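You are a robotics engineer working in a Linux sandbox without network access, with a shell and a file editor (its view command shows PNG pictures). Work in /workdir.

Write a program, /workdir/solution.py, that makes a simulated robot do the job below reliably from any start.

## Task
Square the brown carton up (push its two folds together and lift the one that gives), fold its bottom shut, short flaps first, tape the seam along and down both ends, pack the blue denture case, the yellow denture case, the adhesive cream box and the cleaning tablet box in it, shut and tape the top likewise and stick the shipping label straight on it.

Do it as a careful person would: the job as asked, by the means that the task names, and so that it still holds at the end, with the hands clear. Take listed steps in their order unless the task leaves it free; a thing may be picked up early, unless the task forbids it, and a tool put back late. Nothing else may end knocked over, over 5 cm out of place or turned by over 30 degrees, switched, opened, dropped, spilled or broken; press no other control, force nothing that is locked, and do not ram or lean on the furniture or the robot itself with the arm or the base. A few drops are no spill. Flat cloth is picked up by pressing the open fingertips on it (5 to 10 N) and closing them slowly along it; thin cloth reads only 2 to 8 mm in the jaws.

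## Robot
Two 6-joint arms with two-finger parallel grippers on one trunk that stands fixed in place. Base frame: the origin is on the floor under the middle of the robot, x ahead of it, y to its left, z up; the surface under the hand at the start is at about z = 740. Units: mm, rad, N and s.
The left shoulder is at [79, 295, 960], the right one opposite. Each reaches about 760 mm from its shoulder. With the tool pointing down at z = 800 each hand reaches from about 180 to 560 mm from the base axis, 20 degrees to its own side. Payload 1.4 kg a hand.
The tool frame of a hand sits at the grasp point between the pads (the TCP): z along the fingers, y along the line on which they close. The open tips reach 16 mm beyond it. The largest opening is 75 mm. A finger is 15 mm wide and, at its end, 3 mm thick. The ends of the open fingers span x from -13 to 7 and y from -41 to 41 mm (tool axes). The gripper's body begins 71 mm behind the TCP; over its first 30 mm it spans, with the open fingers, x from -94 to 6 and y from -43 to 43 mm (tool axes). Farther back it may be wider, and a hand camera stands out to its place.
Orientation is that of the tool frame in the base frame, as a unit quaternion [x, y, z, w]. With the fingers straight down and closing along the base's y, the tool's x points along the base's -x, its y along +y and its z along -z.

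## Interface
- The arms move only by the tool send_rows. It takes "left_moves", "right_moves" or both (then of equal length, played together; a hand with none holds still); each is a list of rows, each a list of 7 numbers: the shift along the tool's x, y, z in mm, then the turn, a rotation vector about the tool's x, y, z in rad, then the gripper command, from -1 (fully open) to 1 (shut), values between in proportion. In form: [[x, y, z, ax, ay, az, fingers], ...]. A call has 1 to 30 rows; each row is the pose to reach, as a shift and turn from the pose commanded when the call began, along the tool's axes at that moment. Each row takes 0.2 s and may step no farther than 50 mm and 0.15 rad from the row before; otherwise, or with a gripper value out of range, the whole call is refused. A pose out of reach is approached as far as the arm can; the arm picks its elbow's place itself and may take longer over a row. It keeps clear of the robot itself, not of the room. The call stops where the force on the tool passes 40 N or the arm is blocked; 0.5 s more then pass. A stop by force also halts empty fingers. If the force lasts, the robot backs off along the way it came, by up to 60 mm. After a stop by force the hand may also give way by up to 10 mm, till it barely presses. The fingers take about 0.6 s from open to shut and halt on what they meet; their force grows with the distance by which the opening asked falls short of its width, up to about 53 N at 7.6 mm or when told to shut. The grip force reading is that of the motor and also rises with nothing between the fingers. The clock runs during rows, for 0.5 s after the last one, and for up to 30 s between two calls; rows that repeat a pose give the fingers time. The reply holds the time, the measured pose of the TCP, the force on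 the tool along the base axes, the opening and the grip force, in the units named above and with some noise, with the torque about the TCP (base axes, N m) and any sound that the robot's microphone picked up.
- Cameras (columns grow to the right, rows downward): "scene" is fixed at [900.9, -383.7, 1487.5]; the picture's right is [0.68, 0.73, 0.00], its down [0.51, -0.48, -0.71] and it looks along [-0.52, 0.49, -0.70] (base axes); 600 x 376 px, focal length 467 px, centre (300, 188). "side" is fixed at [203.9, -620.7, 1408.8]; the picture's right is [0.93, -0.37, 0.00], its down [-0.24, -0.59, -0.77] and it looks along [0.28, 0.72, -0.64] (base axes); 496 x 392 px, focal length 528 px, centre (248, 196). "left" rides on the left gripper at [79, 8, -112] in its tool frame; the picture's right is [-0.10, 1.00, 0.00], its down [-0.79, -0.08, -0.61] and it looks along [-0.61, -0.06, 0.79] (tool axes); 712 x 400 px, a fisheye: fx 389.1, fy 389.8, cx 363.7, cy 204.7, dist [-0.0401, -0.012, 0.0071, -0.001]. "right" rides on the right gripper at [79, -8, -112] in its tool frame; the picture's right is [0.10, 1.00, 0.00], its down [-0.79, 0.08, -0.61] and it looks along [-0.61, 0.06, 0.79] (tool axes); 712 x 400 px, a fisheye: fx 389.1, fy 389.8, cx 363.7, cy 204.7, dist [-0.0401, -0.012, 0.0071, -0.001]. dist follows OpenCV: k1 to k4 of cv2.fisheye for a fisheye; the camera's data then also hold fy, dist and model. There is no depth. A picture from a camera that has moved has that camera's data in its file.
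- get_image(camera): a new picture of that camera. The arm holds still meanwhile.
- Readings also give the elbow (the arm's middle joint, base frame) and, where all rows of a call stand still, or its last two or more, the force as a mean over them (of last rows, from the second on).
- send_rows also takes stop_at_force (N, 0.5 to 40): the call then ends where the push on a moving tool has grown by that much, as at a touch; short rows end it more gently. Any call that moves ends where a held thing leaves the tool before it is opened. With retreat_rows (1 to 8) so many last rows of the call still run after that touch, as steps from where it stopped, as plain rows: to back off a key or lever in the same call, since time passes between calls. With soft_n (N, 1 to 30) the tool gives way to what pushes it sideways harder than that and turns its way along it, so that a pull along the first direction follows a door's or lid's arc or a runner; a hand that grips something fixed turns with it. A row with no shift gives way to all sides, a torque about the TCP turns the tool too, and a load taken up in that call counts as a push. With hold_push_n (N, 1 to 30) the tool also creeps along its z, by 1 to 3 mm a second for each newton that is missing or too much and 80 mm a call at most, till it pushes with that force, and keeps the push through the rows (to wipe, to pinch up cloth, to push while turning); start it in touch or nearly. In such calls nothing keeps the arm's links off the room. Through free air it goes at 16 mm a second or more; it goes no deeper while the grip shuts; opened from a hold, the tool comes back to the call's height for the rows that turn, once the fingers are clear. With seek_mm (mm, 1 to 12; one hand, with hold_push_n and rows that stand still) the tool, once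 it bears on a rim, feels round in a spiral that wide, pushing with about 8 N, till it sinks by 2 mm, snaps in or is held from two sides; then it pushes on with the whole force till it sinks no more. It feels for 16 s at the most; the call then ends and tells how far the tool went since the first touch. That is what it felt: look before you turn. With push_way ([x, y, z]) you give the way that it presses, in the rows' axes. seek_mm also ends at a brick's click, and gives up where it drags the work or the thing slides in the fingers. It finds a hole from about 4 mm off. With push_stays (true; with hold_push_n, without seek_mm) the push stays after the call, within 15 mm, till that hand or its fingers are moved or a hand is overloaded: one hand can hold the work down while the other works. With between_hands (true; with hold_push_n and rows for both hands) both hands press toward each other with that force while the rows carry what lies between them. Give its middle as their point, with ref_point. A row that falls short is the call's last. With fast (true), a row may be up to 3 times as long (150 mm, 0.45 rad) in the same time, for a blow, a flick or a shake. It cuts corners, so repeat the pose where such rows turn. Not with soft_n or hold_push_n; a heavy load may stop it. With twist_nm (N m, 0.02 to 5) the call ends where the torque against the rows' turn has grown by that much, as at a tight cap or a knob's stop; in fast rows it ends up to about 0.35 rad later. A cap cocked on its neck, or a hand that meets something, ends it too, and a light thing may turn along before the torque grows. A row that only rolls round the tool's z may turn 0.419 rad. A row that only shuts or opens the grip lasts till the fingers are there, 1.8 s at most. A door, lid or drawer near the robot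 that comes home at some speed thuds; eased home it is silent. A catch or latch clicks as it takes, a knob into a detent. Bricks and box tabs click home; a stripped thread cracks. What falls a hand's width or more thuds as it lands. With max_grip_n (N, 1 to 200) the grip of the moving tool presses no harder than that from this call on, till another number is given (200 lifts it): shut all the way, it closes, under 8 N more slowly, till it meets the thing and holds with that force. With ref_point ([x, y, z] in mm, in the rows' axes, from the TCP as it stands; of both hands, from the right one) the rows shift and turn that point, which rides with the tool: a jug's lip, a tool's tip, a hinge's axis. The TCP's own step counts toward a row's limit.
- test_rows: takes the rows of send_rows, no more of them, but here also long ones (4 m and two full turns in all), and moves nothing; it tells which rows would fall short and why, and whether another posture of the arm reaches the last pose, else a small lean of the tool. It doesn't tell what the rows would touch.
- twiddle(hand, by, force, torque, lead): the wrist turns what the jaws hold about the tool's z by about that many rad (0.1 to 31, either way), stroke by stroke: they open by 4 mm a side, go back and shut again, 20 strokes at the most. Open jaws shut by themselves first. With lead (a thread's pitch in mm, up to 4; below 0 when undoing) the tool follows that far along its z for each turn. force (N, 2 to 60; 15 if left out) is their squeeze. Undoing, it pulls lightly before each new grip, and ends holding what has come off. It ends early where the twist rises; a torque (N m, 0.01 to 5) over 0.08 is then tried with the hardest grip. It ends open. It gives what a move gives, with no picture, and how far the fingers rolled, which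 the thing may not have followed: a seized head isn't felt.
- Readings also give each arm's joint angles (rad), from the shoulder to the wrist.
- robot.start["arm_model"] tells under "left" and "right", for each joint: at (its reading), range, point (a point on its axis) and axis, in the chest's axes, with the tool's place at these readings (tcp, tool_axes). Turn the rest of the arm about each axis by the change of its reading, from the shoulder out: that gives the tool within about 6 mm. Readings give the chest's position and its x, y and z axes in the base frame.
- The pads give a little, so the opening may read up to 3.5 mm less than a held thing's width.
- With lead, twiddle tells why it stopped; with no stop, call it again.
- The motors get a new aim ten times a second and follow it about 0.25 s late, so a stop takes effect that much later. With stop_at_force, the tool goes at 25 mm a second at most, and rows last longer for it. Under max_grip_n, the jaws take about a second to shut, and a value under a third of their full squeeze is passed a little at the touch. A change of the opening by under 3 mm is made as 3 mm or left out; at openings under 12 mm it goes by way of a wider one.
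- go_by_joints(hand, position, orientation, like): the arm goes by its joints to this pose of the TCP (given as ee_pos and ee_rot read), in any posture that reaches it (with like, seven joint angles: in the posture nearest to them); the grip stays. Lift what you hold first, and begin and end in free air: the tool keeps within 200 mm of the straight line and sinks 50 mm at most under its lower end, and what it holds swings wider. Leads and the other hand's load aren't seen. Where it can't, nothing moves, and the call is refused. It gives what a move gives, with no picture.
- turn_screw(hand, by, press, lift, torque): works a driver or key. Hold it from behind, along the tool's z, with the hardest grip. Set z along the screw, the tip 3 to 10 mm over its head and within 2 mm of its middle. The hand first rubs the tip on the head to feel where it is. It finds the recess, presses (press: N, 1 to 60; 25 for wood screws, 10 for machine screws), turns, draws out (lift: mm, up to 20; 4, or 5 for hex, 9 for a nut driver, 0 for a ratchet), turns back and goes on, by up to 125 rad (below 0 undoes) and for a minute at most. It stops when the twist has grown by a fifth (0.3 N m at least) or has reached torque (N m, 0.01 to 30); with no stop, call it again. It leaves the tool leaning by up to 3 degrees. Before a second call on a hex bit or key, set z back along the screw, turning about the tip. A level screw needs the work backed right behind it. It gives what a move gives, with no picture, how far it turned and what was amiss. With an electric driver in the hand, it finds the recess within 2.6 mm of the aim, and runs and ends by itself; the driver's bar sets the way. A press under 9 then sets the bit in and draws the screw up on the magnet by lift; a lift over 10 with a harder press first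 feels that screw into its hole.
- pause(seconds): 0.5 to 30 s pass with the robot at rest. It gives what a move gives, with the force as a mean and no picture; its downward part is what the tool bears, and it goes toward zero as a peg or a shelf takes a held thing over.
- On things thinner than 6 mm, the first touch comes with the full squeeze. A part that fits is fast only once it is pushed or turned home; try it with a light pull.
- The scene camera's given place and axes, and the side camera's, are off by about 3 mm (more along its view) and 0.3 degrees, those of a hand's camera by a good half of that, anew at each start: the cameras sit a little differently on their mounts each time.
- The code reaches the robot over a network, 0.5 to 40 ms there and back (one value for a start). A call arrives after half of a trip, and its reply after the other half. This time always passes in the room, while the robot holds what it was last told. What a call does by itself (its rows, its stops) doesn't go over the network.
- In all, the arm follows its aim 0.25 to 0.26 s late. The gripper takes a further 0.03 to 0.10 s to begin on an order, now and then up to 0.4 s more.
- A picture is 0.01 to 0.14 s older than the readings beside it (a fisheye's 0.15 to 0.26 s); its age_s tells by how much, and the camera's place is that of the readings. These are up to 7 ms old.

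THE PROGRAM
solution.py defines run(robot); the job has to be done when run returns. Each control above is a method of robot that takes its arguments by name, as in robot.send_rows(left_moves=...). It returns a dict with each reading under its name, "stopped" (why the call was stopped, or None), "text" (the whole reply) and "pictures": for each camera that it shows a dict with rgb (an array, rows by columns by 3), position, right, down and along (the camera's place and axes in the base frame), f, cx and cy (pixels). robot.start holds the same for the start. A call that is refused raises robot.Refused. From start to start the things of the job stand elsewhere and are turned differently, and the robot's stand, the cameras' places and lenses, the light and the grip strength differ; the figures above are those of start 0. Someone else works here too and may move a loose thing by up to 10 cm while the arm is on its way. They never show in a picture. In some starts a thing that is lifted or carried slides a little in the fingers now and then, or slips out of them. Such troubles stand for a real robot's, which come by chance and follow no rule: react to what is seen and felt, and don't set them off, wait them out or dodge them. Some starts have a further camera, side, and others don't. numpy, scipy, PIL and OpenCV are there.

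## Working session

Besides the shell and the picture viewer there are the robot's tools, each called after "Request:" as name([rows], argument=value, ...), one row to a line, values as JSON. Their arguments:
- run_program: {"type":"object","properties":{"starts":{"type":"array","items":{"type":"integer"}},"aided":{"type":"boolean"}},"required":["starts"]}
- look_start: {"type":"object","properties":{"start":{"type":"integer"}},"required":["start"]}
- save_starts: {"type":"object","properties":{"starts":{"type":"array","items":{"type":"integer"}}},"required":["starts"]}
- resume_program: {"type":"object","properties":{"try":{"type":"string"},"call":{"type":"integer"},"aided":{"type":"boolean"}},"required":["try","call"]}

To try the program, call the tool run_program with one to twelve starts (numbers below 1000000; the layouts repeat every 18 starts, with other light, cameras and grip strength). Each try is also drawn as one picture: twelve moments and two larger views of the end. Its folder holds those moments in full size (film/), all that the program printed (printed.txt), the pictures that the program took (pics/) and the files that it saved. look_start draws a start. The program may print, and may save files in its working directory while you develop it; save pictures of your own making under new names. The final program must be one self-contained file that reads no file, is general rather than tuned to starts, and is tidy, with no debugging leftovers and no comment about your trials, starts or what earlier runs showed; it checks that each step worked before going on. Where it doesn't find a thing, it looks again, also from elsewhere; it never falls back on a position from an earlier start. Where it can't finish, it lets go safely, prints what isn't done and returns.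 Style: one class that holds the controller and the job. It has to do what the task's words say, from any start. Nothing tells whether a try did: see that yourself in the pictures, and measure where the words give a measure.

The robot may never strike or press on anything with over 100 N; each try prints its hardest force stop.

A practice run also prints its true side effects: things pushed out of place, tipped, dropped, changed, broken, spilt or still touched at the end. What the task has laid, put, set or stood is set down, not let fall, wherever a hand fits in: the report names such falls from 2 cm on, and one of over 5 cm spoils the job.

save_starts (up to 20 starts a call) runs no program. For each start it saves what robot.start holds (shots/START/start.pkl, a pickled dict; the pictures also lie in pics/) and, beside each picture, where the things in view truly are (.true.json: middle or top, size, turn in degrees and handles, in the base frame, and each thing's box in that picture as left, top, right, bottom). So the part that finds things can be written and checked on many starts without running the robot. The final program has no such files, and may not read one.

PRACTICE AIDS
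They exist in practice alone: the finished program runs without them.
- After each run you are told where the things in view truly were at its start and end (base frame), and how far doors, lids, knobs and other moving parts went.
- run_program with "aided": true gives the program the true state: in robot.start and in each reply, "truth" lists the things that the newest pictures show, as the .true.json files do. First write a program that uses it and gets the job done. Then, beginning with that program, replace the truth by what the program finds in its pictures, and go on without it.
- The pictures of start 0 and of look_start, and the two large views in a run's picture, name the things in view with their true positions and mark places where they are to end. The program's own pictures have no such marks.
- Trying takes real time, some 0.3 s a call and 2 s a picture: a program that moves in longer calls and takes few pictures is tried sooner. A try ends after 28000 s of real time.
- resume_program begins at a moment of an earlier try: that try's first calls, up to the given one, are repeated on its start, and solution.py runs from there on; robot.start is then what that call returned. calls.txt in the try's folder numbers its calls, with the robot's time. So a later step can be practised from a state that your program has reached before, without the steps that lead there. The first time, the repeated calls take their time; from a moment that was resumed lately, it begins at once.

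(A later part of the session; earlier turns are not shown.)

```bash
cd /workdir && cat f/20_arm* f/30_look*
```

```text
class Packer:
    """The controller of both arms, and the job."""

    def __init__(self, robot):
        self.robot, self.now = robot, robot.start
        self.home = {hand: self.angles(hand) for hand in HANDS}
        self.error = {hand: arm_error(hand, self.home[hand]) for hand in HANDS}
        self.sent = {hand: self.reading(hand) for hand in HANDS}
        self.goal = {hand: self.pose(hand) for hand in HANDS}
        self.opening = {hand: min(self.now[hand + "_opening"], 75) for hand in HANDS}
        self.bias = {hand: np.zeros(6) for hand in HANDS}
        self.drag = {hand: np.zeros(6) for hand in HANDS}
        self.push = {hand: (np.zeros(3), TIP) for hand in HANDS}
        self.rub = {hand: np.zeros(3) for hand in HANDS}
        self.held, self.seat, self.carried, self.weight = {}, {}, {}, {}
        self.mount = {hand: within(inverse(chain(hand, self.home[hand])[0]), camera_pose(self.now["pictures"][hand])) for hand in HANDS}
        self.offset = {camera: np.zeros(3) for camera in self.now["pictures"] if camera not in HANDS}
        self.grey, self.at, self.things, self.load, self.heard = {}, {}, {}, {}, ""
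        self.upper, self.lower, self.shear, self.maybe = np.zeros(4), np.zeros(4), -88, []
        self.bench = self.station = level(420, 110, 0)
        self.gun_home, self.higher = None, 1
        for hand in HANDS:
            self.hold(hand, None)

    # The arms

    def call(self, name, **arguments):
        self.now = {**self.now, **getattr(self.robot, name)(**arguments)}
        self.heard += "".join(line for line in self.now["text"].splitlines() if line.startswith("heard"))
        self.noted(name, arguments)  #DEV

    def reading(self, hand):
        return vec(*self.now[hand + "_ee_pos"]), Rotation.from_quat(self.now[hand + "_ee_rot"]).as_matrix()

    def angles(self, hand):
        return deg(np.delete(self.now[hand + "_joint angles"], 2))

    def lag(self, hand):
        return solve(hand, self.sent[hand])[0] - self.angles(hand)

    def link_angles(self, hand):
        """The motors' angles, less what the gears give under the load."""
        lag = self.lag(hand)
        return self.angles(hand) - 0.04 * lag - vec(0.12, 0, 0, 0, 0, 0) * np.tanh(10 * lag)

    def pose(self, hand):
        return true_pose(hand, self.link_angles(hand), self.error[hand])

    def point(self, hand, spot=TIP):
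        return within(self.pose(hand), (spot, EYE))[0]

    def behind(self, hand):
        return size(self.pose(hand)[0] - self.goal[hand][0])

    def torque(self, hand, q, load):
        return apply(jacobian(hand, q, load[1])[..., :3], load[0])

    def resume(self, hand):
        """Makes the pose where the hand stands its command again."""
        place, axes = self.sent[hand] = self.reading(hand)
        try:
            self.call("go_by_joints", hand=hand, position=place.tolist(), orientation=Rotation.from_matrix(axes).as_quat().tolist())
        except self.robot.Refused:
            pass
        self.goal[hand], self.bias[hand] = self.pose(hand), np.zeros(6)

    def send(self, paths, **options):
        """Plays the paths' rows, each led by as much as friction and loads hold the arm back."""
        commands = {}
        for hand, path in paths.items():
            q = motor_angles(hand, joined(self.goal[hand], path), self.error[hand])[0]
            drags = []
            for change in np.diff(q, axis=0):
                self.drag[hand] = np.clip(self.drag[hand] + change / 0.2, -1, 1)
                drags.append(self.drag[hand])
            before = solve(hand, self.sent[hand])[0]
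            loads = self.weight[hand], (self.push[hand][0] + self.rub[hand], self.push[hand][1])
            torque = sum(self.torque(hand, q, load) for load in loads)
            lead = self.bias[hand] + (torque + 0.75 * friction(q, torque) * (drags[:1] + drags)) / STIFFNESS
            lead += times(np.linspace(1, 0, len(q)) ** 2, before - q[0] - lead[0])
            commands[hand], self.goal[hand] = np.clip(q + lead, JOINT_LOW + 0.3, JOINT_HIGH - 0.3), row(path, -1)
        poses = [chain(hand, q)[0] for hand, q in commands.items()]
        strides = np.max([np.maximum(size(np.diff(p, axis=0)) / 45, size(spun(back(R[:-1]) @ R[1:])) / 8) for p, R in poses], 0)
        marks = np.concatenate([k + np.arange(1, n + 1) / n for k, n in enumerate(strides.astype(int) + 1)])
        for part in np.array_split(marks, -(-len(marks) // 30)):
            moves = {}
            for hand, q in commands.items():
                path = chain(hand, vec(*(np.interp(part, np.arange(len(q)), joint) for joint in q.T)))[0]
                place, axes = within(inverse(self.sent[hand]), path)
                moves[hand + "_moves"] = np.c_[place, rad(spun(axes)), np.full(len(part), 1 - self.opening[hand] / 37.5)].tolist()
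                self.sent[hand] = row(path, -1)
            self.call("send_rows", **moves, **options)
            if self.now["stopped"] or "out of reach" in self.now["text"]:
                let_go = "left the tool" in self.now["text"]
                for hand in HANDS if self.now["stopped"] else paths:
                    self.resume(hand)
                reached = sum(size(rows(path)[0] - self.goal[hand][0]) for hand, path in paths.items()).argmin()
                return let_go and self.send({hand: row(path, slice(reached, None)) for hand, path in paths.items()}, **options)
        return True

    def spaced(self, paths, step):
        """The paths from the hands' goals on, with equal numbers of rows at most one step apart."""
        count = max(len(rows(path)[0]) for path in paths.values())
        ways = {hand: joined(self.goal[hand], row(path, np.minimum(np.arange(count), len(rows(path)[0]) - 1))) for hand, path in paths.items()}
        legs = {hand: (np.diff(p, axis=0), spun(R[1:] @ back(R[:-1]))) for hand, (p, R) in ways.items()}
        steps = np.max([np.maximum(size(shift) / step, size(swing) / min(step / 2.5, 7)) for shift, swing in legs.values()], 0).astype(int) + 1
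        leg, share = np.repeat(np.arange(count), steps), np.concatenate([np.arange(1, n + 1) / n for n in steps])
        return {hand: (p[leg] + times(share, legs[hand][0][leg]), spin(times(share, legs[hand][1][leg])) @ R[leg]) for hand, (p, R) in ways.items()}

    def move(self, step=15, **paths):
        return self.send(self.spaced(paths, step))

    def correct(self, hand):
        """Leads the arm on by what it still lacks of its goal; while it pushes, only by a force across the push."""
        q, (force, spot) = self.link_angles(hand), self.push[hand]
        lack = motor_angles(hand, self.goal[hand], self.error[hand])[0] - q
        if force.any():
            motion, plane = jacobian(hand, q, spot)[:, :3], np.linalg.svd(force[None])[2][1:]
            motion = motion @ plane.T
            rub = plane @ self.rub[hand] + 0.7 * np.linalg.solve(motion.T @ (motion / STIFFNESS[:, None]), lack @ motion)
            self.rub[hand] = rub @ plane / max(1, size(rub) / 12)
        else:
            torque = STIFFNESS * (self.bias[hand] + 0.8 * lack)
            self.bias[hand] = torque / max(1, *np.abs(torque / MOST_TORQUE)) / STIFFNESS

    def settle(self, *hands, rounds=2):
        for _ in range(rounds):
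            for hand in hands:
                self.correct(hand)
            self.send({hand: self.goal[hand] for hand in hands})

    def follow(self, step=8, **paths):
        """Goes along the paths row by row, and corrects the arms after each. It ends where one is held back."""
        paths = self.spaced(paths, step)
        for k in range(len(next(iter(paths.values()))[0])):
            if not self.send({hand: row(path, k) for hand, path in paths.items()}) or max(map(self.behind, paths)) > 25:
                say("BLOCKED", self.calls, *map(self.behind, paths))  #DEV
                if getattr(self, "strict", 0) and "truth" in self.now and type(self.robot).__name__ != "Fake": self.show("", "lr"); self.peek(); raise SystemError("blocked")  #DEV
                return False
            for hand in paths:
                self.correct(hand)
        return True

    def press(self, hand, force, spot=TIP):
        self.push[hand], self.rub[hand] = (np.array(force, float), spot), self.rub[hand] * np.any(force)

    def relax(self, *hands):
        for hand in hands:
            self.push[hand], self.rub[hand], self.bias[hand] = (np.zeros(3), TIP), np.zeros(3), np.zeros(6)

    def give_way(self, hand, most):
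        """Takes the command back to the hand, if something holds that back by more than the most."""
        if self.behind(hand) > most:
            say("GIVEWAY", self.calls, self.behind(hand))  #DEV
            self.move(**{hand: self.pose(hand)})

    def jaws(self, hand, opening, **options):
        self.opening[hand] = opening
        self.send({hand: row(self.goal[hand], [0] * 5)}, **options)
        return self.now[hand + "_opening"]

    def hold(self, hand, name, seat=(np.zeros(3), EYE)):
        """Notes what the hand carries, and how that sits in it."""
        self.held[hand], self.seat[hand], self.things[name] = name, seat, []
        self.carried[hand] = np.c_[spheres_at(seat, BULKS[name])]
        self.weight[hand] = GUN_WEIGHT * (name == "gun") * EZ, within(seat, (18 * EX, EYE))[0]

    def grips(self, hand):
        return self.now[hand + "_opening"] > 12

    def holding(self, hand, path):
        """The tool's path that takes what it carries along that path."""
        return within(path, inverse(self.seat[hand]))

    def lay(self, hand, pose):
        """Sets what the hand carries down on the table."""
        name, grip = self.held[hand], self.holding(hand, pose)
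        self.travel(hand, shifted(grip, 70 * EZ))
        self.follow(15, **{hand: shifted(grip, times(vec(62, 4), EZ))})
        self.hold(hand, None)
        self.relax(hand)
        self.move(5, **{hand: grip})
        self.jaws(hand, min(self.now[hand + "_opening"] + 34, 75), max_grip_n=200)
        self.move(**{hand: withdrawn(grip, 70)})
        self.put(name, pose)

    # Keeping clear

    def spheres(self, hand, path, opening=0, laden=True):
        """Spheres that cover the arm and its load along a path, the fingertips first, and its margin to the limits."""
        path = rows(path)
        q, margin = motor_angles(hand, path, self.error[hand])
        finger = FINGER + (0, opening / 2, 0, 0)
        tool = np.vstack([np.stack([finger, finger * (1, -1, 1, 1)], 1).reshape(-1, 4), PALM] + [self.carried[hand]] * laden)
        _, axes, (shoulder, elbow, fourth, wrist) = chain(hand, q + self.error[hand][:6])
        forearm = -230 * (axes @ turn(EY, -q[..., 3]))[..., 2]
        arm = [(wrist - 62 * axes[..., 0], 42), ((wrist + fourth) / 2 - 45 * axes[..., 0], 30), (elbow, 67), (0.4 * shoulder + 0.6 * elbow, 38)]
        arm += [(fourth + share * forearm, 43) for share in np.linspace(0, 1, 5)]
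        links = np.stack([centre for centre, _ in arm], -2) + self.error[hand][6:9]
        centres = np.concatenate([path[0][..., None, :] + tool[:, :3] @ back(path[1]), links], -2)
        return centres, np.r_[tool[:, 3], [radius for _, radius in arm]], margin

    def standing(self, hand):
        return self.spheres(hand, self.goal[hand], self.opening[hand])

    def room(self, *without):
        return TRUNK + [box for name, boxes in self.things.items() if name not in without for box in boxes]

    def put(self, name, pose):
        self.at[name], self.things[name] = pose, [within(pose, box) for box in HULLS[name]]

    def put_carton(self, pose, upper=None):
        """Notes where the carton is, and how the flaps at the end that its z points to stand."""
        self.upper = self.upper if upper is None else vec(*upper)
        below = 48 + 70 * cos(self.lower.min())
        bulk = vec(0, 0, 24 - below / 2), EYE, vec(97 + 70 * abs(sin(self.shear)), 3 + 70 * cos(self.shear), 24 + below / 2)
        self.at["carton"], self.things["carton"] = pose, [within(pose, bulk), *panels(pose, self.shear, self.upper)[1::3]]

    def gaps(self, spheres, boxes, arms=(), table=TABLE):
        """For each pose, the least distance from the limits, the table, the boxes and other arms."""
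        return least(2.5 * spheres[2] - 5, (spheres[0][..., 2] - spheres[1]).min(-1) - table,
                     *(box_gap(spheres, box).min(-1) for box in boxes), *(sphere_gap(spheres, arm) - 6 for arm in arms))

    def slant_gaps(self, spheres, *boxes):
        """The same for boxes that the fingertips touch: near the tips, a small distance counts for more."""
        share = np.clip(size(spheres[0] - spheres[0][..., :4, :].mean(-2, keepdims=True)) / 150, 0.05, 1)
        return least(*((box_gap(spheres, box) / share)[..., TIP_SPHERES:].min(-1) for box in boxes))

    def plan_pair(self, arm, *bounds):
        """For each hand, the parameters at which arm gives it the best score, with its spheres clear of the other's."""
        ways, others = {}, []
        for hand in HANDS * 2:
            def score(*way):
                spheres, own = arm(hand, *way)
                return own + least(30, *(sphere_gap(spheres, other).min(-1) for other in others)) - 30

            ways[hand], best = search(score, *bounds, crowd=64)
            others = [arm(hand, *ways[hand][:, None, None])[0]]
            say("pair", hand, ways[hand], best)  #DEV
        return ways

    def travel(self, hand, pose, opening=None, tries=2):
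        """Goes through free air, along a curve of the joints that keeps clear of everything."""
        opening = self.opening[hand] if opening is None else opening
        boxes, other = self.room(), [self.standing(OTHER[hand])]
        first, last = motor_angles(hand, joined(self.goal[hand], pose), self.error[hand])[0]

        def curve(bulge, count=int(24 + abs(last - first).max() / 6)):
            t, bulge = np.linspace(0, 1, count)[:, None], vec(*bulge)
            q = first + (last - first) * t + 3 * t * (1 - t) * ((1 - t) * bulge[..., :6] + t * bulge[..., 6:])
            return true_pose(hand, np.clip(q, JOINT_LOW, JOINT_HIGH), self.error[hand])

        def score(*bulge):
            path = curve(bulge)
            gaps = self.gaps(self.spheres(hand, path, max(opening, self.opening[hand])), boxes, other)
            run = np.cumsum(size(np.diff(path[0], axis=-2, prepend=path[0][..., :1, :])), -1)
            wanted = least(35, gaps[..., :1] + run / 4, gaps[..., -1:] + (run[..., -1:] - run) / 4)
            return ((gaps - wanted) * 50 / (wanted.clip(5) + 15)).min(-1) - np.abs(vec(*bulge)).sum((-1, -2)) / 25 - run[..., -1] / 100

        bulge, best = np.zeros(12), score(*np.zeros((12, 1, 1)))[0]
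        for reach in (20, 45, 80):
            if best < -9 - reach / 10:
                bulge, best = max((bulge, best), search(score, *[(-reach, reach)] * 12, crowd=48, rounds=10), key=lambda found: found[1])
        G = self.gaps(self.spheres(hand, curve(bulge, 61), opening), boxes, other); say("travel", hand, round(best), vec(G[0], G.min(), G[-1]).round()) if best < -30 or G[-1] < -3 or G.min() < min(G[0], G[-1], 15) - 3 else 0  #DEV
        if best < -100 or self.gaps(self.spheres(hand, pose, opening), boxes, other) < -25:
            raise RuntimeError(f"the {hand} arm finds no way")
        self.relax(hand)
        self.opening[hand] = opening
        path = curve(bulge, 201)
        pace = (self.gaps(self.spheres(hand, path, opening), boxes, other)[1:] / 35).clip(0.35, 1)
        spent = np.cumsum(np.maximum(size(np.diff(path[0], axis=0)) / 28, size(spun(path[1][1:] @ back(path[1][:-1]))) / 6) / pace + 0.015)
        marks = np.searchsorted(spent, np.linspace(0, spent[-1], int(spent[-1]) + 1)[1:]) + 1
        self.send({hand: row(path, marks)})
        self.give_way(hand, 45)
        if apart(self.goal[hand], pose) > 30:
            if tries == 1:
                raise RuntimeError(f"the {hand} arm is stopped on its way")
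            self.travel(hand, pose, tries=tries - 1)

    def travel_both(self, poses, opening):
        first = max(HANDS, key=lambda hand: sphere_gap(self.spheres(hand, poses[hand], opening), self.standing(OTHER[hand])).min())
        self.make_way(first, poses[first])
        for hand in first, OTHER[first]:
            self.travel(hand, poses[hand], opening)

    def make_way(self, hand, path, *avoid):
        """Takes the other hand aside if it is near this one's path, the way there, or those spheres."""
        ends = motor_angles(hand, joined(self.goal[hand], row(path, 0)), self.error[hand])[0]
        avoid = *avoid, self.spheres(hand, joined(true_pose(hand, np.linspace(*ends, 5)[2:4], self.error[hand]), path), 45)
        if min(sphere_gap(all_of(spheres), self.standing(OTHER[hand])).min() for spheres in avoid) < 58:
            self.watch(OTHER[hand], self.at["carton"][0], *avoid, far=450)

    # Seeing

    def lens(self, hand, q, error):
        return within(true_pose(hand, q, error), (self.mount[hand][0] + error[11:14], spin(error[14:]) @ self.mount[hand][1]))

    def view(self, camera):
        """The camera's latest picture at its true pose, with the arms marked as hiding what is behind them."""
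        view = view_of(camera, self.now["pictures"][camera])
        if camera in HANDS:
            view["angles"] = solve(camera, within(view["pose"], inverse(self.mount[camera])))[0] + self.link_angles(camera) - self.angles(camera)
            view["pose"] = self.lens(camera, view["angles"], self.error[camera])
            finger = FINGER_RIM + (0, self.now[camera + "_opening"] / 2, 0)
            for rim in finger, finger * (1, -1, 1), PALM_RIM:
                cover_hull(view, self.point(camera, rim))
            view["clear nearby"] = view["clear"].copy()
        else:
            view["pose"] = shifted(view["pose"], self.offset[camera])
        for hand in HANDS:
            centres, radii, _ = self.spheres(hand, self.pose(hand), self.now[hand + "_opening"])
            own = 2 * len(FINGER) + len(PALM)
            shown = slice(own, own + len(self.carried[hand])) if hand == camera else slice(None)
            cover_spheres(view, centres[0, shown], radii[shown] + 7)
        self.keep(view)  #DEV
        return view

    def look(self, *cameras):
        self.call("pause", seconds=0.5)
        TRUTH.clear()  #DEV
        views = []
        for camera in cameras or (*HANDS, *self.offset):
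            self.call("get_image", camera=camera)
            views.append(self.view(camera))
        return views

    def balance(self, views):
        """Finds each camera's grey from how it shows the flat carton."""
        points = within(self.bench, (vec(*np.mgrid[-170:130:8, -220:220:8], 10).reshape(-1, 3), EYE))[0]
        for camera in {view["camera"] for view in views}:
            rgb = np.vstack([colour(view, to_pixels(view, points)) for view in views if view["camera"] == camera] + [np.tile(70 * CARD, (9, 1))])
            red, green, blue = rgb.T
            self.grey[camera] = np.median(rgb[(red > blue + 30) & (red > 1.25 * blue) & (red < 2.1 * blue) & (red < 1.35 * green)], 0) / CARD

    def hiding(self, name):
        """The boxes that may hide the thing, with what is in and on the carton."""
        return self.room(name) + [grown(within(within(self.at["carton"], pose), HULLS[other][-1]), 4) for other, pose in self.load.items()]

    def sight(self, view, points, hiding):
        """The colours at those points, and whether they are in plain view."""
        pixels, rays, grey = to_pixels(view, points), points - view["pose"][0], self.grey[view["camera"]]
        plain = np.all([sample(view["clear"], pixels) > 0.99] + [entry(view["pose"][0], rays, box) > 1 for box in hiding], 0)
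        return np.minimum(colour(view, pixels) / grey, 250 / grey.max()), plain

    def find(self, name, model, views):
        """The place and turn at which the thing's colour best fills its outline and no more, as seen from above."""
        boxes, room = model(0, 0, np.arange(0, 360, 10)), self.hiding(name)
        top = max(np.max(box[0][..., 2] + apply(abs(box[1]), box[2])[..., 2]) for box in boxes)
        grid = within(self.bench, (vec(*np.mgrid[-270:401:5, -470:471:5], top - TABLE - 3), EYE))[0]
        votes, count = -0.3, 0.6
        for view in views:
            rgb, plain = self.sight(view, grid.reshape(-1, 3), room)
            votes, count = votes + plain * likeness(rgb, name), count + plain
        chart, near = np.float32(votes / count).reshape(grid.shape[:2]), vec(*np.mgrid[-210:211:5, -210:211:5], 0)
        outlines = np.float32(meeting(1e5 * EZ, near.reshape(-1, 3) - 1e5 * EZ, boxes)).reshape(-1, *near.shape[:2])
        rings = [cv2.dilate(outline, None, iterations=3) - outline for outline in outlines]
        filled = np.array([cv2.filter2D(chart, -1, outline / outline.sum() - 0.6 * ring / ring.sum()) for outline, ring in zip(outlines, rings)])
        k, i, j = np.argwhere(filled == filled[:, 20:-20, 20:-20].max())[0]
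        return *grid[i, j, :2], wrap(10 * k + heading(self.bench[1][:, 0]))

    def fit(self, name, model, guess, spans, views, hiding=None):
        """The model's parameters at which its boxes best cover the thing's colour, and how well they do."""
        guess, spans, chance = vec(*guess), vec(*spans), np.random.default_rng(0)
        best, hiding = guess, self.hiding(name) if hiding is None else hiding

        def samples(reach, blur=4, count=2400):
            boxes = model(*(best + reach * spans * chance.uniform(-1, 1, (count // len(model(*best)), len(best)))).T)
            shares = chance.uniform(-2, 2, (len(boxes), count // len(boxes), 3)).clip(-1, 1)
            points = np.vstack([box[0] + apply(box[1], share * box[2]) for box, share in zip(boxes, shares)])
            points += chance.normal(0, blur, points.shape)
            for view in views:
                rgb, plain = self.sight(view, points, hiding)
                if plain.sum() > 9:
                    eye, worth = view["pose"][0], 1 if view["camera"] in HANDS else 0.5
                    yield eye, points[plain] - eye, worth * likeness(rgb[plain], name)

        for reach in 1, 1, 0.5, 0.25, 0.12, 0.06:
            seen = list(samples(reach))
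            for step in reach * np.diag(spans)[spans > 0]:
                tried = best + np.linspace(-1, 1, 9)[:, None] * step
                boxes = model(*tried.T)
                best = tried[np.argmax(sum(meeting(eye, rays, boxes) @ like for eye, rays, like in seen) - 8 * size((tried - guess) / (spans + 1e-9)) ** 2)]
        boxes = [shifted(box, 2 * CORNERS) for box in model(*best)]
        seen = [(meeting(eye, rays, boxes).mean(0), like) for eye, rays, like in samples(0, 9)]
        inside, outside = (sum(like[hit == side].sum() for hit, like in seen) / (30 + sum(abs(like[hit == side]).sum() for hit, like in seen)) for side in (1, 0))
        return best, (inside - outside) / 2

    def find_bench(self, views, near, span):
        """Finds the bench by its edges, and with it what stands round it."""
        def score(x, y, yaw):
            total = 0
            for view, (rim, across) in itertools.product(views, BENCH_RIMS):
                pixels = [to_pixels(view, within(level(x, y, yaw), (rim + side * width * across, EYE))[0]) for side in (-1, 1)]
                step = np.subtract(*(np.log(colour(view, side) + 10) for side in pixels))
                plain = least(*(sample(view["clear"], side) for side in pixels))
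                total = total + size(times(plain, np.clip(5 * step - 4 * step.mean(-1, keepdims=True), -0.3, 0.3)).mean(-2))
            return total

        for width, reach in (20, span), (7, (20, 20, 4)):
            near = search(score, *zip(np.subtract(near, reach), np.add(near, reach)))[0]
        self.bench = level(*near)
        self.things.update({name: [within(self.bench, box)] for name, box in FURNITURE.items()})
        self.balance(views)
        return near

    def watch(self, hand, target, *avoid, far=400):
        """Brings a free hand to its own side, clear of those spheres, with its camera on the target."""
        room, others = self.room(), [(centres, radii + 15) for centres, radii in map(all_of, (self.standing(OTHER[hand]), *avoid))]

        def score(away, *lean):
            pose = aimed(target, away, leaning(*lean))
            off = size(within(pose, (LENS, EYE))[0] - target - far * vec(-0.35, 0.5 * SIDE[hand], 0.8))
            return (least(self.gaps(self.spheres(hand, pose, 75), room, others), 45) - off / 8 - abs(lean[2]) / 10)[:, 0]

        (away, *lean), best = search(score, (far - 60, far + 200), (-30, 70), (-60, 60), (-120, 120), crowd=48)
        say("watch", hand, vec(away, *lean), best) if best < 15 else 0  #DEV
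        self.travel(hand, aimed(target, away, leaning(*lean)), 75)

    def survey(self, hand):
        """Pictures of the table from postures that differ as much as they can."""
        u, v, far, *lean = np.random.default_rng(0).uniform((-40, -200, 270, -50, -70, -180), (160, 240, 420, 80, 70, 180), (5000, 6)).T
        poses = aimed(within(self.bench, (vec(u, v, 0), EYE))[0], far, leaning(*lean), 28)
        free = np.flatnonzero(self.gaps(self.spheres(hand, poses), self.room(), [self.standing(OTHER[hand])]) > 35)
        q, chosen, views = motor_angles(hand, poses, self.error[hand])[0], [free[0]], []
        while len(chosen) < 14:
            chosen.append(free[size((q[free, None] - q[chosen]) * (2, 2, 2, 1.5, 1.5, 1)).min(1).argmax()])
        while chosen:
            nearest = chosen.pop(abs(q[chosen] - self.angles(hand)).max(1).argmin())
            self.travel(hand, row(poses, nearest), 0)
            views += self.look(hand)
        return views

    def calibrate(self, views):
        """Finds the arms' errors, and the wrist's play in each view, at which the rays to the same spots meet best."""
        pairs, q = matches(views), np.reshape([view["angles"] for view in views], (2, -1, 6))

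        def lenses(shares):
            poses = []
            for hand, angles, share in zip(HANDS, q.copy(), shares.reshape(2, -1)):
                self.error[hand] = arm_error(hand, self.home[hand], share[:len(USUAL_ERROR)])
                angles[:, 3:] += 0.12 * share[len(USUAL_ERROR):].reshape(-1, 3)
                poses.append(self.lens(hand, angles, self.error[hand]))
            return joined(*poses)

        steps = np.eye(2 * len(USUAL_ERROR) + 3 * len(views))
        shares = np.zeros(len(steps))
        for blur in 25, 12, 6, 3, 1.5, 0.8, 0.8:
            miss, likely = crossing(*lenses(shares), pairs)
            weight = likely / (blur + miss ** 2 / blur)
            slopes = np.array([crossing(*lenses(shares + step / 1000), pairs)[0] - miss for step in steps]) * 1000 * weight
            shares -= np.linalg.solve(slopes @ slopes.T + steps, slopes @ (miss * weight) + shares)
        for view, *pose in zip(views, *lenses(shares)):
            view["pose"] = pose
        say("pairs", len(pairs), (likely & (abs(miss) < 1.5)).sum(), "%.2f" % np.median(abs(miss[likely & (abs(miss) < 3)])))  #DEV
```

```bash
cd /workdir && cat f/35_find* f/40_square* f/50_close*
```

```text
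    def get_bearings(self):
        """Looks the table over, learns from the pictures how the arms are off, and finds everything."""
        views = [self.view(camera) for camera in (*HANDS, "scene")]
        self.balance(views)
        x, y, yaw = self.find("carton", flat_panels, views)
        flat = self.fit("carton", flat_panels, (x, y, wrap(yaw, 180)), (25, 25, 8), views)[0]
        bench = self.find_bench(views, flat + (24, 14, -5), (35, 40, 20))
        self.things["clutter"], views = [within(self.bench, (vec(100, 0, 0), EYE, vec(260, 420, 80)))], []
        for hand in HANDS:
            self.watch(OTHER[hand], self.on_top(0, -230 * SIDE[hand]))
            views += self.survey(hand)
        self.calibrate(views)
        self.goal = {hand: self.pose(hand) for hand in HANDS}
        self.watch("right", self.on_top(0, -230))
        del self.things["clutter"]
        fixed = self.look(*self.offset)
        self.balance(views + fixed)
        flat = self.fit("carton", flat_panels, flat, (35, 35, 8), views)[0]
        for view in fixed:
            seen, quality = self.fit("carton", flat_panels, flat, (20, 20, 0), [view])
            self.offset[view["camera"]] = (flat - seen) * (quality > SEEN and size(flat - seen) < 25)
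            say("offset", view["camera"], flat - seen, "%.2f" % quality)  #DEV
        self.find_bench(views[::2], bench, (35, 40, 12))
        TRUTH.update(EVER)  #DEV
        for name in ("label", "gun", *GOODS):
            self.spot(name, views)
        self.put_carton(lying(level(*flat), 2))
        self.judge("carton", 1)  #DEV

    def on_top(self, u, v):
        return self.bench[0] + self.bench[1] @ vec(u, v, 0)

    def on_bench(self, spheres):
        """How far the spheres stay behind the table's near edge."""
        return ((spheres[0] - self.bench[0]) @ self.bench[1][:, 0]).min((-1, -2)) - BENCH_EDGE

    def best_fit(self, name, model, guesses, spans, views):
        """The first good fit near one of the guesses or, failing that, wherever the thing shows best."""
        anywhere = ((*self.find(name, lambda *place: model(*place, *guess[3:]), views), *guess[3:]) for guess in guesses)
        fits = []
        for guess in itertools.chain(guesses, anywhere):
            fits.append(self.fit(name, model, guess, spans, views))
            if fits[-1][1] > WELL_SEEN and len(fits) >= len(guesses):
                break
        return max(fits, key=lambda found: found[1])

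    def spot(self, name, views):
        """Notes where a loose thing lies; tells whether it is seen."""
        def pose(x, y, yaw):
            return level(x, y, yaw, TABLE + SHAPES[name][1])

        known = placing(self.at.get(name, self.bench))
        (x, y, yaw), quality = self.best_fit(name, lambda *place: shape(name, pose(*place)), [known], (15, 15, 60 if name in GOODS else 20), views)
        if quality > GLIMPSED or name not in self.at:
            self.put(name, pose(x, y, known[2] + wrap(yaw - known[2], 360 if name == "gun" else 180)))
        self.judge(name, quality)  #DEV
        return quality > GLIMPSED

    def spot_carton(self, views):
        """Notes how the carton stands or lies, as expected or as it may, with its shear and its upper flaps; tells whether it is seen."""
        states = [(self.at["carton"], self.shear), *self.maybe]
        stances = np.array([pose[1] for pose, _ in states])
        ends = vec(*(49 + 70 * cos(flaps.min()) for flaps in (self.lower, self.upper))).clip(51)

        def pose(x, y, yaw, state, shear):
            axes = stances[np.int32(state)]
            half = vec(98.5, 3.5 + 70 * cos(shear), ends[np.int32(axes[..., 2, 2] < 0)])
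            return vec(x, y, TABLE + (abs(axes[..., 2, :]) * half).sum(-1)), turn(EZ, wrap(yaw, 180)) @ axes

        def model(*state):
            return panels(pose(*state[:5]), state[4], state[5:], self.lower)

        guesses = [(*place[:2], 0, state, shear, *self.upper) for state, ((place, _), shear) in enumerate(states)]
        found, quality = self.best_fit("carton", model, guesses, (25, 25, 12, 0, 20, *[25 * (stances[0, 2, 2] > 0.9)] * 4), views)
        if quality > SEEN:
            self.shear, self.maybe = found[4] if found[4] > -82 else -88, []
            self.put_carton(pose(*found[:4], self.shear), found[5:])
        self.judge("carton", quality)  #DEV
        return quality > SEEN

    def seek(self, name):
        """Looks for the thing with the free hands, where it is expected and then over the whole table."""
        free = [hand for hand in HANDS if not self.push[hand][0].any() and not self.held[hand]]
        for target, far in (self.at[name][0], 400), *((self.on_top(60, v), 500) for v in (0, -200, 200)):
            for hand in sorted(free, key=lambda hand: SIDE[hand] * (self.goal[hand][0] - target)[1]):
                self.watch(hand, target, far=far)
            views = self.look()
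            if self.spot_carton(views) if name == "carton" else self.spot(name, views):
                return views
        raise RuntimeError(f"the {name} isn't found")

    def approach(self, name, plan):
        """Brings a hand to the start of a plan for a loose thing, anew if that has moved. Gives the plan with its path set by a last look."""
        for _ in range(5):
            before, (hand, opening, path, *rest) = self.at[name], plan()
            self.make_way(hand, path)
            self.travel(hand, row(path, 0), opening)
            if not self.spot(name, self.look(hand)):
                self.seek(name)
            if apart(before, self.at[name]) < 16:
                if apart(self.goal[hand], row(path, 0)) > 5:
                    self.travel(hand, row(path, 0), opening)
                return hand, within(self.at[name], within(inverse(before), path)), *rest
        raise RuntimeError(f"the {name} doesn't stay in its place")

    def insist(self, attempt, done, trouble, tries=3):
        """Makes the attempt and looks at the carton, until it is done."""
        while not done():
            if not tries:
                raise RuntimeError(trouble)
            self.stage(trouble)  #DEV
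            attempt()
            self.seek("carton")
            tries -= 1

    def check_grip(self, *hands):
        if min(self.now[hand + "_opening"] for hand in hands) < 1.2:
            raise RuntimeError("a flap isn't in the jaws")

    # Squaring

    def plan_squaring(self, flat):
        """Where the fingertips take the two folds, how the hands lean, to where the carton is slid while flat, and how far when half open."""
        room, first = self.room("carton"), 90 + self.shear
        usual = np.clip((flat[0] - self.on_top(0, -114)) @ flat[1][:, 1], 70 * (first == 2), 110)

        def score(along, ahead, yaw, slide, *leans):
            place, gaps = within(flat, level(ahead, 10, yaw, 0)), []
            for hand, lean in zip(HANDS, (leans[:2], leans[2:])):
                path = joined(at_fold(flat, hand, along, lean, first, out=vec(12, -10)), at_fold(place, hand, along, lean, vec(first, 60, 138), slide * vec(0, 1, 1)))
                gaps.append(self.gaps(self.spheres(hand, path, FOLD_JAWS[hand]), room, table=TABLE - 30).min(-1))
            tube = within(place, (vec(0, 70 - slide * vec(0, 1), 74), EYE))
            upright, slid = (outline(row(tube, [k]), vec(118, 97, 74)) for k in (0, 1))
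            hoisting = tube[0][:, 1, 0] - 118 * tube[1][:, 0, 0, 0] - 268
            return least(*gaps, 12) + least(clearance(upright, TRUNK[:1]), clearance(slid, room) - 10, 8) + least(hoisting, 0) * 0.6 \
                + least(clearance(outline(shifted(place, 20 * EZ), vec(118, 165, 0), 9), room), 0) / 2 \
                - (abs(vec(along, ahead, yaw, slide, *leans) - (0, 0, 0, usual, 10, -30, 20, 20)) @ (0.12, 0.25, 0.5, 0.15, 0.2, 0.6, 0.2, 0.6))[:, 0]

        shifts = np.array([(0, 60), (-20, 20)]) * (first < 20)
        (along, ahead, yaw, slide, *leans), best = search(score, (-38, 20), *shifts, (0, 200), (3, 35), (-34, -22), (3, 40), (14, 24), rounds=14)
        say("squaring", vec(along, ahead, yaw, slide, *leans), best)  #DEV
        return along, within(flat, level(ahead, 10, yaw, 0)), slide, dict(zip(HANDS, (leans[:2], leans[2:])))

    def square(self):
        """Pushes the folds together, lifts the right one, and takes it well past square, as the card springs back.
        If that fold doesn't give, it is taken higher the next time, and if it slips off, lower."""
        def lie():
            return *self.at["carton"][0][:2], heading(-self.at["carton"][1][:, 2]), 90 + self.shear

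        for _ in range(3):
            flat = flat_under(*lie())
            along, place, slide, leans = self.plan_squaring(flat)
            self.travel_both({hand: at_fold(flat, hand, along, leans[hand], lie()[3], out=25, up=50) for hand in HANDS}, 0)
            views = self.look()
            if self.spot_carton(views) and apart(flat, flat_under(*lie())) < 20:
                break
        # The left fingertips stand a little off their fold, and the right ones slide the carton up to them.
        flats = {hand: within(flat_under(*self.fit("carton", flat_panels, lie(), (12, 12, 0, 0), [view])[0]), (10 * EY, EYE)) for hand, view in zip(HANDS, views)}
        first, raised = 90 + self.shear, {}
        say("own", *((flats[hand][0] - flat[0])[:2] for hand in HANDS))  #DEV

        def hands(*state, up=0, only=HANDS, **out):
            return {hand: at_fold(flats[hand], hand, along, leans[hand], *state, up=up + raised.get(hand, 0), **out) for hand in only}

        def squeeze(angle, force):
            self.press("left", place[1] @ vec(0, -0.95 * force, -1), FOLD_SPOT["left"])
            self.press("right", place[1] @ vec(0, force, -force * np.tan(rad(angle / 3))), FOLD_SPOT["right"])
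            sent = self.move(10, **hands(angle))
            gap = size(np.subtract(*(self.point(hand, FOLD_SPOT[hand]) for hand in HANDS)))
            self.show("%d %d N gap %.1f" % (angle, force, gap), "lr", place)  #DEV
            return gap if sent else 0

        def opened():
            _, across, up = np.subtract(*(self.point(hand, FOLD_SPOT[hand]) for hand in HANDS)) @ place[1]
            return heading(vec(across - 190, -up))

        touching = {hand: tool_at(within(flats[hand], (vec(along, 180 * SIDE[hand] - 10, 0), EYE))[0], pose[1], vec(7, 3 * SIDE[hand], 16))
                    for hand, pose in hands(only=HANDS[:1 + (first == 2)]).items()}
        self.follow(25, **{hand: shifted(pose, times(vec(25, 18), EZ)) for hand, pose in touching.items()})
        self.move(4, **touching)
        for hand in touching:
            self.press(hand, -4 * EZ)
        self.move(**touching)
        raised.update({hand: np.clip(self.pose(hand)[0][2] - pose[0][2], 0, 2) for hand, pose in touching.items()})
        say("raised", *raised.values(), *(self.pose(hand)[0] - touching[hand][0] for hand in touching))  #DEV
        raised["right"] = raised["right"] + self.higher if first == 2 else -5
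        self.relax("right")
        self.move(right=joined(shifted(self.goal["right"], 20 * EZ), hands(first, out=35, up=12)["right"]))
        self.opening["right"] = FOLD_JAWS["right"]
        self.follow(6, **hands(first, out=vec(22, 13, -3), only=["right"]))
        squeeze(first, min(8, 1 / sin(first)))
        flats.update(left=place, right=place)
        if first < 20:
            width = squeeze(first, 10)
            for angle, force in (14, 10), (18, 15), (21, 17), (24, 20), (27, 23), (28, 26), (28, 29):
                gap = squeeze(angle, force)
                if gap < max(width - 0.3 - force / 4.3, 310):
                    break
                self.correct("right")
            self.higher += 1.5 if force > 20 else -1.5 * (gap < 300)
        self.rub["right"] = np.zeros(3)
        for angle, force in (25, 15), (32, 11.5), (40, 8.5), (50, 6), (60, 3.5):
            if angle > min(opened() + 3, max(first, 59)) and not 255 < squeeze(angle, force) < 335 - angle / 2.5:
                self.relax(*HANDS)
                self.move(**hands(angle, out=vec(10, 30), up=vec(10, 50)))
                self.maybe = [(lying(place, rest), rest - 90) for rest in (20, 60)]
                return
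        self.relax("left")
        raised["left"] += 10
        raised["right"] -= 5 * (first == 2)
        self.press("right", 2 * place[1][:, 1], FOLD_SPOT["right"])
        self.follow(20, **hands(np.clip(opened() - 3, 60, 75), vec(0, 0, slide), out=vec(4, 0, 0)))
        self.show("slid", "lr", place)  #DEV
        self.follow(25, **hands(vec(75, 90, 100), slide))
        self.show("upright", "lr", place)  #DEV
        self.press("right", place[1] @ vec(0, 2, -6), FOLD_SPOT["right"])
        self.settle("right", rounds=1)
        self.move(**hands(100, slide, out=vec(20, 70), up=vec(50, 200), only=["left"]))
        self.press("right", place[1] @ vec(0, 2, -4), FOLD_SPOT["right"])
        self.move(10, **hands(vec(110, 120, 130, 138), slide, up=3, only=["right"]))
        self.call("pause", seconds=12)
        self.show("over", "r", place)  #DEV
        self.relax("right")
        self.move(10, **hands(vec(135, 120, 105, 90, 85), slide, up=vec(10, 10, 10, 10, 60), only=["right"]))
        place = within(place, (-slide * EY, EYE))
        self.shear, self.maybe = 0, [(lying(place, rest), rest - 90) for rest in (10, 50)]
        self.put_carton(lying(place, 90))

    def square_up(self):
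        self.insist(self.square, lambda: self.shear > -9, "the carton doesn't come square", 5)

    def plan_hoisting(self):
        """The hand, and its path, that takes the lying carton by its uppermost bottom flap and stands it on its other end."""
        carton, room, plans = self.at["carton"], self.room("carton"), []
        tilt, drawn, lift = np.array([(0, 0, 0), (15, 0, 0), (30, 0.1, 6), (44, 0.55, 15), (57, 1, 15), (68, 1, 6), (79, 1, 3), (90, 1, 1)]).T
        edge = vec(0, -73.5, -118)

        def paths(side, bend, slant, along, last, ahead):
            pivot = within(carton, (edge + times(drawn * (191.5 - ahead), EZ), EYE))[0] + times(lift, EZ)
            tube = tool_at(pivot, carton[1] @ turn(EX, -tilt), edge)
            grips = flap_grip(tube, 90, tilt - np.clip(tilt + 0.65 * bend - 4, bend, last), slant, along, 48, side)
            entering = flap_grip(carton, 90, self.upper[1], slant, along, 45)[0], grips[1][..., :1, :, :]
            return tube, joined(withdrawn(entering, vec(60, 0)), grips, withdrawn(row(grips, [-1]), 70))

        for hand, side in itertools.product(HANDS, (-1, 1)):
            def score(bend, slant, along, last, ahead):
                tube, path = paths(side, bend, slant, along, last, ahead)
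                entering, sides = self.spheres(hand, row(path, [0, 1]), 75), [flap(carton, facing, 0) for facing in (0, 180)]
                return least(self.gaps(self.spheres(hand, path, 20), room).min(-1), clearance(entering, room + sides) + 8, 30,
                             clearance(outline(row(tube, slice(2, None)), vec(97, 72, 118)), room) + 18, self.on_bench(outline(row(tube, [-1]), vec(97, 72, 118), 2)) + 15) \
                    - (bend / 3 + abs(slant) / 10 + abs(along) / 6 + abs(last - 86 - 0.65 * bend) / 4 + abs(ahead) / 15)[:, 0]

            way, best = search(score, (15, 52), (-55, 55), (-40, 40), (85, 115), (-40, 60), crowd=48)
            plans.append((best, hand, *paths(side, *way)))
            say("hoist", hand, side, way, best) if best > -20 else 0  #DEV
        return max(plans, key=lambda plan: plan[0])[1:]

    def hoist(self):
        self.square_up()
        hand, tube, path = self.plan_hoisting()
        self.make_way(hand, path, outline(tube, vec(97, 72, 118)))
        self.travel(hand, row(path, 0), 75)
        self.follow(20, **{hand: row(path, 1)})
        self.show("in", hand[0])  #DEV
        self.opening[hand] = 0
        self.move(6, **{hand: row(path, [2, 2, 2])})
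        self.check_grip(hand)
        for k in range(3, 10):
            self.show("hoist", hand[0])  #DEV
            self.move(12, **{hand: row(path, k)})
            self.correct(hand)
        self.show("hoist", hand[0])  #DEV
        self.relax(hand)
        self.jaws(hand, 36)
        self.move(**{hand: row(path, -1)})
        self.maybe = [(self.at["carton"], self.shear)]
        self.put_carton(within(row(tube, -1), (np.zeros(3), turn(EZ, 180))), np.zeros(4))

    def stand_up(self):
        self.insist(self.hoist, lambda: self.at["carton"][1][2, 2] > 0.9, "the carton doesn't stand on its end")

    # Folding

    def carton_room(self, x, y, yaw):
        """How much room the standing carton has on its way to that place."""
        *pose, half = body(self.at["carton"], 118)
        way = between(pose, level(x, y, yaw, pose[0][2]), vec(0.3, 0.65, 1))
        return least(box_room(way, half, self.room("carton")), self.on_bench(outline(row(way, [-1]), half, 2)) + 30)

    def set_carton(self, target):
        """One hand takes the standing carton by a long flap and sets it there."""
        share, lift, out = np.array([(0, 0, 110), (0, 0, 52), (0, 4, 52), (0.33, 4, 52), (0.67, 4, 52), (1, 4, 52), (1, 0, 52), (1, 0, 115)]).T
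        way, room, plans = shifted(between(self.at["carton"], target, share), times(lift, EZ)), self.room("carton"), []
        for hand, facing, side in itertools.product(HANDS, FACINGS[1::2], (-1, 1)):
            def gripping(slant, along):
                return flap_grip(way, facing, self.upper[facing // 90], slant, along, out, side)

            def score(slant, along):
                spheres = self.spheres(hand, gripping(slant, along), 45)
                return least(self.gaps(spheres, room).min(-1), clearance(spheres, map(flap, [way] * 2, FACINGS[::2], self.upper[::2])) + 10, 25) \
                    - (abs(slant) / 8 + abs(along) / 4)[:, 0]

            grip, best = search(score, (-60, 60), (-50, 50), crowd=24, rounds=4)
            plans.append((best, hand, gripping(*grip)))
        best, hand, path = max(plans, key=lambda plan: plan[0])
        say("set", placing(target), hand, best)  #DEV
        self.make_way(hand, path, outline(way, vec(97, 72, 118)))
        self.travel(hand, row(path, 0), 45)
        self.follow(20, **{hand: row(path, 1)})
        self.jaws(hand, 0)
        self.check_grip(hand)
        self.show("gripped", hand[0])  #DEV
        self.move(10, **{hand: row(path, slice(2, 7))})
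        self.settle(hand)
        self.show("set", hand[0])  #DEV
        self.jaws(hand, 30)
        self.move(**{hand: row(path, -1)})
        self.put_carton(target)

    def bring_carton(self, target):
        self.insist(lambda: self.set_carton(target), lambda: apart(self.at["carton"], target) < 25, "the carton doesn't get to its place")

    def spread_long_flaps(self):
        """Bends both long flaps outward, so that they are out of the short ones' way."""
        carton, first = self.at["carton"], dict(zip(HANDS, self.upper[1::2]))
        room = self.room("carton") + self.things["carton"][1::2]

        def gripping(hand, slant, along, side):
            return flap_grip(carton, 90 * SIDE[hand], vec(first[hand], first[hand], -42, SPREAD, SPREAD), slant, along, vec(105, 52, 52, 52, 110), side)

        def arm(hand, *way):
            spheres = self.spheres(hand, gripping(hand, *way), 36)
            return spheres, least(self.gaps(spheres, room), 20).min(-1) - np.abs(vec(*way)).sum((-1, -2)) / 40

        ways = self.plan_pair(arm, (-50, 50), (-50, 50), (-1, 1))

        def hands(k):
            return {hand: row(gripping(hand, *way), k) for hand, way in ways.items()}

        self.travel_both(hands(0), 45)
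        self.settle(*HANDS, rounds=1)
        self.move(8, **hands(1))
        self.opening.update(left=0, right=0)
        self.move(**hands([1] * 4))
        self.check_grip(*HANDS)
        self.move(**hands(2))
        self.show("spread", "lr", carton)  #DEV
        self.relax(*HANDS)
        self.move(**hands(3))
        self.opening.update(left=30, right=30)
        self.move(**hands([3, 3, 3, 3, 4]))
        self.put_carton(carton, (self.upper[0], SPREAD, self.upper[2], SPREAD))

    def open_wide(self):
        self.insist(self.spread_long_flaps, lambda: self.upper[1::2].max() < -6, "the long flaps don't stay out")

    def fold_short_flaps(self):
        """A hand to each flap, so that their pushes cancel. They go well past level, as the card springs back."""
        self.bring_carton(self.taping_place())
        self.open_wide()
        carton, room, facing = self.at["carton"], self.room("carton") + self.things["carton"][2::2], {"left": 0, "right": 180}
        folding, out = np.r_[-20, -32, np.linspace(-20, 121, 13)], np.r_[92, 62, np.linspace(53, 47, 13)]

        def pushing(hand, x, y, roll, dx, dy):
            share = np.linspace(0, 1, 15)
            return tool_at(on_flap(carton, facing[hand], folding, 0, out), leaning(x + share * dx + (out - 60).clip(0) / 3, y + share * dy, roll))

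        def arm(hand, *way):
            spheres = self.spheres(hand, pushing(hand, *way))
            gaps = least(self.gaps(spheres, room), self.slant_gaps(spheres, *(flap(carton, end, folding.clip(-5)) for end in (0, 180))), 18)
            return spheres, gaps.min(-1) - (np.hypot(*way[:2]) / 5 + np.hypot(*way[3:]) / 30)[:, 0]

        ways = self.plan_pair(arm, (-40, 60), (-60, 60), (-180, 180), (-30, 30), (-30, 30))

        def hands(k):
            return {hand: row(pushing(hand, *way), k) for hand, way in ways.items()}

        self.travel_both(hands(0), 0)
        self.follow(25, **hands([0, 1]))
        for k, angle in enumerate(folding[2:], 2):
            for hand in HANDS:
                self.press(hand, -np.clip(angle / 3, 0, 4.5) * flap(carton, facing[hand], angle)[1][:, 0])
            if not self.follow(20, **hands(k)):
                break
        self.call("pause", seconds=8)
        self.show("short %d" % folding[k], "lr", carton)  #DEV
        self.relax(*HANDS)
        self.move(20, **hands([*range(k, min(k, 5), -1), 0]))
        self.put_carton(carton, np.where((1, 0, 1, 0), 0.6 * max(angle, 0), self.upper))

    def fold_long_flaps(self, target):
        """The right hand sets the carton to the target by its right flap and rolls that over the short flaps, which the left keeps down.
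        Then the left hand folds the other flap."""
        carton, room, (_, last, _, spread) = self.at["carton"], self.room("carton"), self.upper
        rolled, folding = np.linspace(spread, 60, 4), np.linspace(last - 20, 97, 12)
        yielding = np.interp(folding, (-5, 15, 35), (60, 52, 43))

        def spanning(sideways, lean, across):
            return within(target, tool_at(vec(0, across, np.full(4, 42)), turn(EX, sideways) @ turn(EY, lean) @ frame(-EZ, EX)))

        def pushing(along, x, y, roll, dx, dy):
            share = np.linspace(0, 1, 12)
            return tool_at(on_flap(target, 90, folding, along, 52), leaning(x + share * dx, y + share * dy, roll))

        def first(slant, where, *span):
            free = joined(flap_grip(carton, -90, spread, slant, where, vec(100, 52)), flap_grip(target, -90, 44, slant, where, vec(52, 115)))
            right, left = self.spheres("right", flap_grip(target, -90, rolled, slant, where), 4), self.spheres("left", spanning(*span), 75)
            return least(self.gaps(self.spheres("right", free, 45), room).min(-1), self.gaps(right, room, [left]).min(-1), 20,
                         clearance(right, [body(target), flap(target, 90, -2)]) + 11, self.gaps(left, room).min(-1),
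                         self.gaps(left, [flap(target, 90, last), flap(target, -90, rolled)]).min(-1) + 5) \
                - (abs(where / 20) + abs(span[1] / 3) + abs(span[2] / 20))[:, 0]

        def second(*way):
            left, right = self.spheres("left", pushing(*way)), self.spheres("right", rolling(yielding), 4)
            gaps = least(self.gaps(left, room, [right]), self.slant_gaps(left, flap(target, 90, folding.clip(last - 5))), 18)
            return gaps.min(-1) - (abs(way[0]) / 10 + np.hypot(*way[1:3]) / 6 + np.hypot(*way[4:]) / 30)[:, 0]

        def rolling(angle, out=52, place=target):
            return flap_grip(place, -90, angle, slant, where, out)

        (slant, where, *span), best = search(first, (50, 84), (-76, -35), (-45, 10), (-4, 4), (0, 40))
        say("long", vec(slant, where, *span), best)  #DEV
        way, best = search(second, (-70, 0), (-40, 60), (-60, 60), (-180, 180), (-30, 30), (-30, 30))
        say("second", way, best)  #DEV
        holding, path = row(spanning(*span), 0), pushing(*way)
        self.make_way("right", joined(rolling(spread, 100, carton), rolling(spread)))
        self.travel("right", rolling(spread, 100, carton), 45)
        self.follow(20, right=rolling(spread, 52, carton))
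        self.jaws("right", 0)
        self.check_grip("right")
        self.show("gripped", "r", carton)  #DEV
        self.move(10, right=joined(shifted(self.goal["right"], 3 * EZ), shifted(rolling(spread), 3 * EZ), rolling(spread)))
        self.settle("right")
        self.show("set", "r", target)  #DEV
        self.put_carton(target)
        if spread < 15:
            self.travel("left", withdrawn(holding, 125), 75)
            self.follow(25, left=withdrawn(holding, 25))
            self.follow(10, left=holding)
            self.settle("left", rounds=1)
            self.show("shorts", "l", target)  #DEV
            self.follow(16, left=holding, right=rolling(rolled[1:]))
            self.show("roll", "lr", target)  #DEV
            self.relax("left")
            self.move(left=withdrawn(holding, 125))
        self.put_carton(target, (80, last, 80, 60))
        self.travel("left", shifted(row(path, 0), target[1] @ vec(0, 20, 50)), 0)
        self.follow(30, left=shifted(row(path, 0), 15 * target[1][:, 1]))
        self.show("outside", "lr", target)  #DEV
        for k, angle in enumerate(folding):
            force = np.clip((angle - last) / 3, 0, 5.7) * flap(target, 90, angle)[1][:, 0]
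            self.press("left", -force)
            self.press("right", force * (1, 1, 0))
            self.move(20, left=row(path, k), right=rolling(yielding[k]))
            self.correct("left")
            self.show("push %d" % angle, "lr", target)  #DEV
        self.relax("right")
        self.jaws("right", 25)
        self.move(right=rolling(vec(40, 25), 115))
        self.show("both", "lr", target)  #DEV
        self.relax("left")
        self.move(left=joined(row(path, [10, 8, 6]), shifted(row(path, 6), 70 * EZ)))
        self.put_carton(target, (80, 52, 80, 32))

    def hold_shut(self):
        """The right hand comes down on the rims of both long flaps."""
        carton = self.at["carton"]
        path = across_seam(carton, 15, vec(11, -4, -32, -20, 0), vec(100, 72, 60, 34, 0), vec(60, 60, 56, 44, 38))
        self.make_way("right", path)
        self.travel("right", row(path, 0), 14)
        for k in range(1, 5):
            self.follow(12, right=row(path, k))
            self.show("down", "r", carton)  #DEV
        self.relax("right")
        self.press("right", -11 * EZ, HEEL)
        self.settle("right", rounds=1)
        self.follow(12, right=row(path, -1))
        self.put_carton(carton, np.full(4, 90))
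        self.show("hold", "r", carton)  #DEV

    def lift_off(self):
        """The right hand leaves the seam, straight up from where it is."""
        self.relax("right")
        path = shifted(self.pose("right"), apply(self.at["carton"][1], vec(0, vec(0, 0, -4, -93), vec(4, 4, 28, 55))))
        if not (self.move(right=path) or self.move(right=row(path, -1))):
            raise RuntimeError("the right hand doesn't get off the seam")

    def fold_flaps(self):
        if self.upper[3] < 15:
            self.insist(self.fold_short_flaps, lambda: self.upper[::2].min() > 50, "the short flaps don't stay folded")
        self.stage("long flaps")  #DEV
        self.station = self.taping_place()
        self.fold_long_flaps(self.station)

    def shut_end(self):
        """Folds the flaps in, the short ones first, and has the right hand hold them all down."""
        def folded():
            return self.upper.min() > 70 or self.upper[1::2].min() > 15 and apart(self.at["carton"], self.station) < 45

        self.insist(self.fold_flaps, folded, "the long flaps don't stay folded")
        self.stage("hold")  #DEV
        self.hold_shut()
        self.seek("carton")
        if self.upper.min() < 70:
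            raise RuntimeError("the long flaps don't shut")
```

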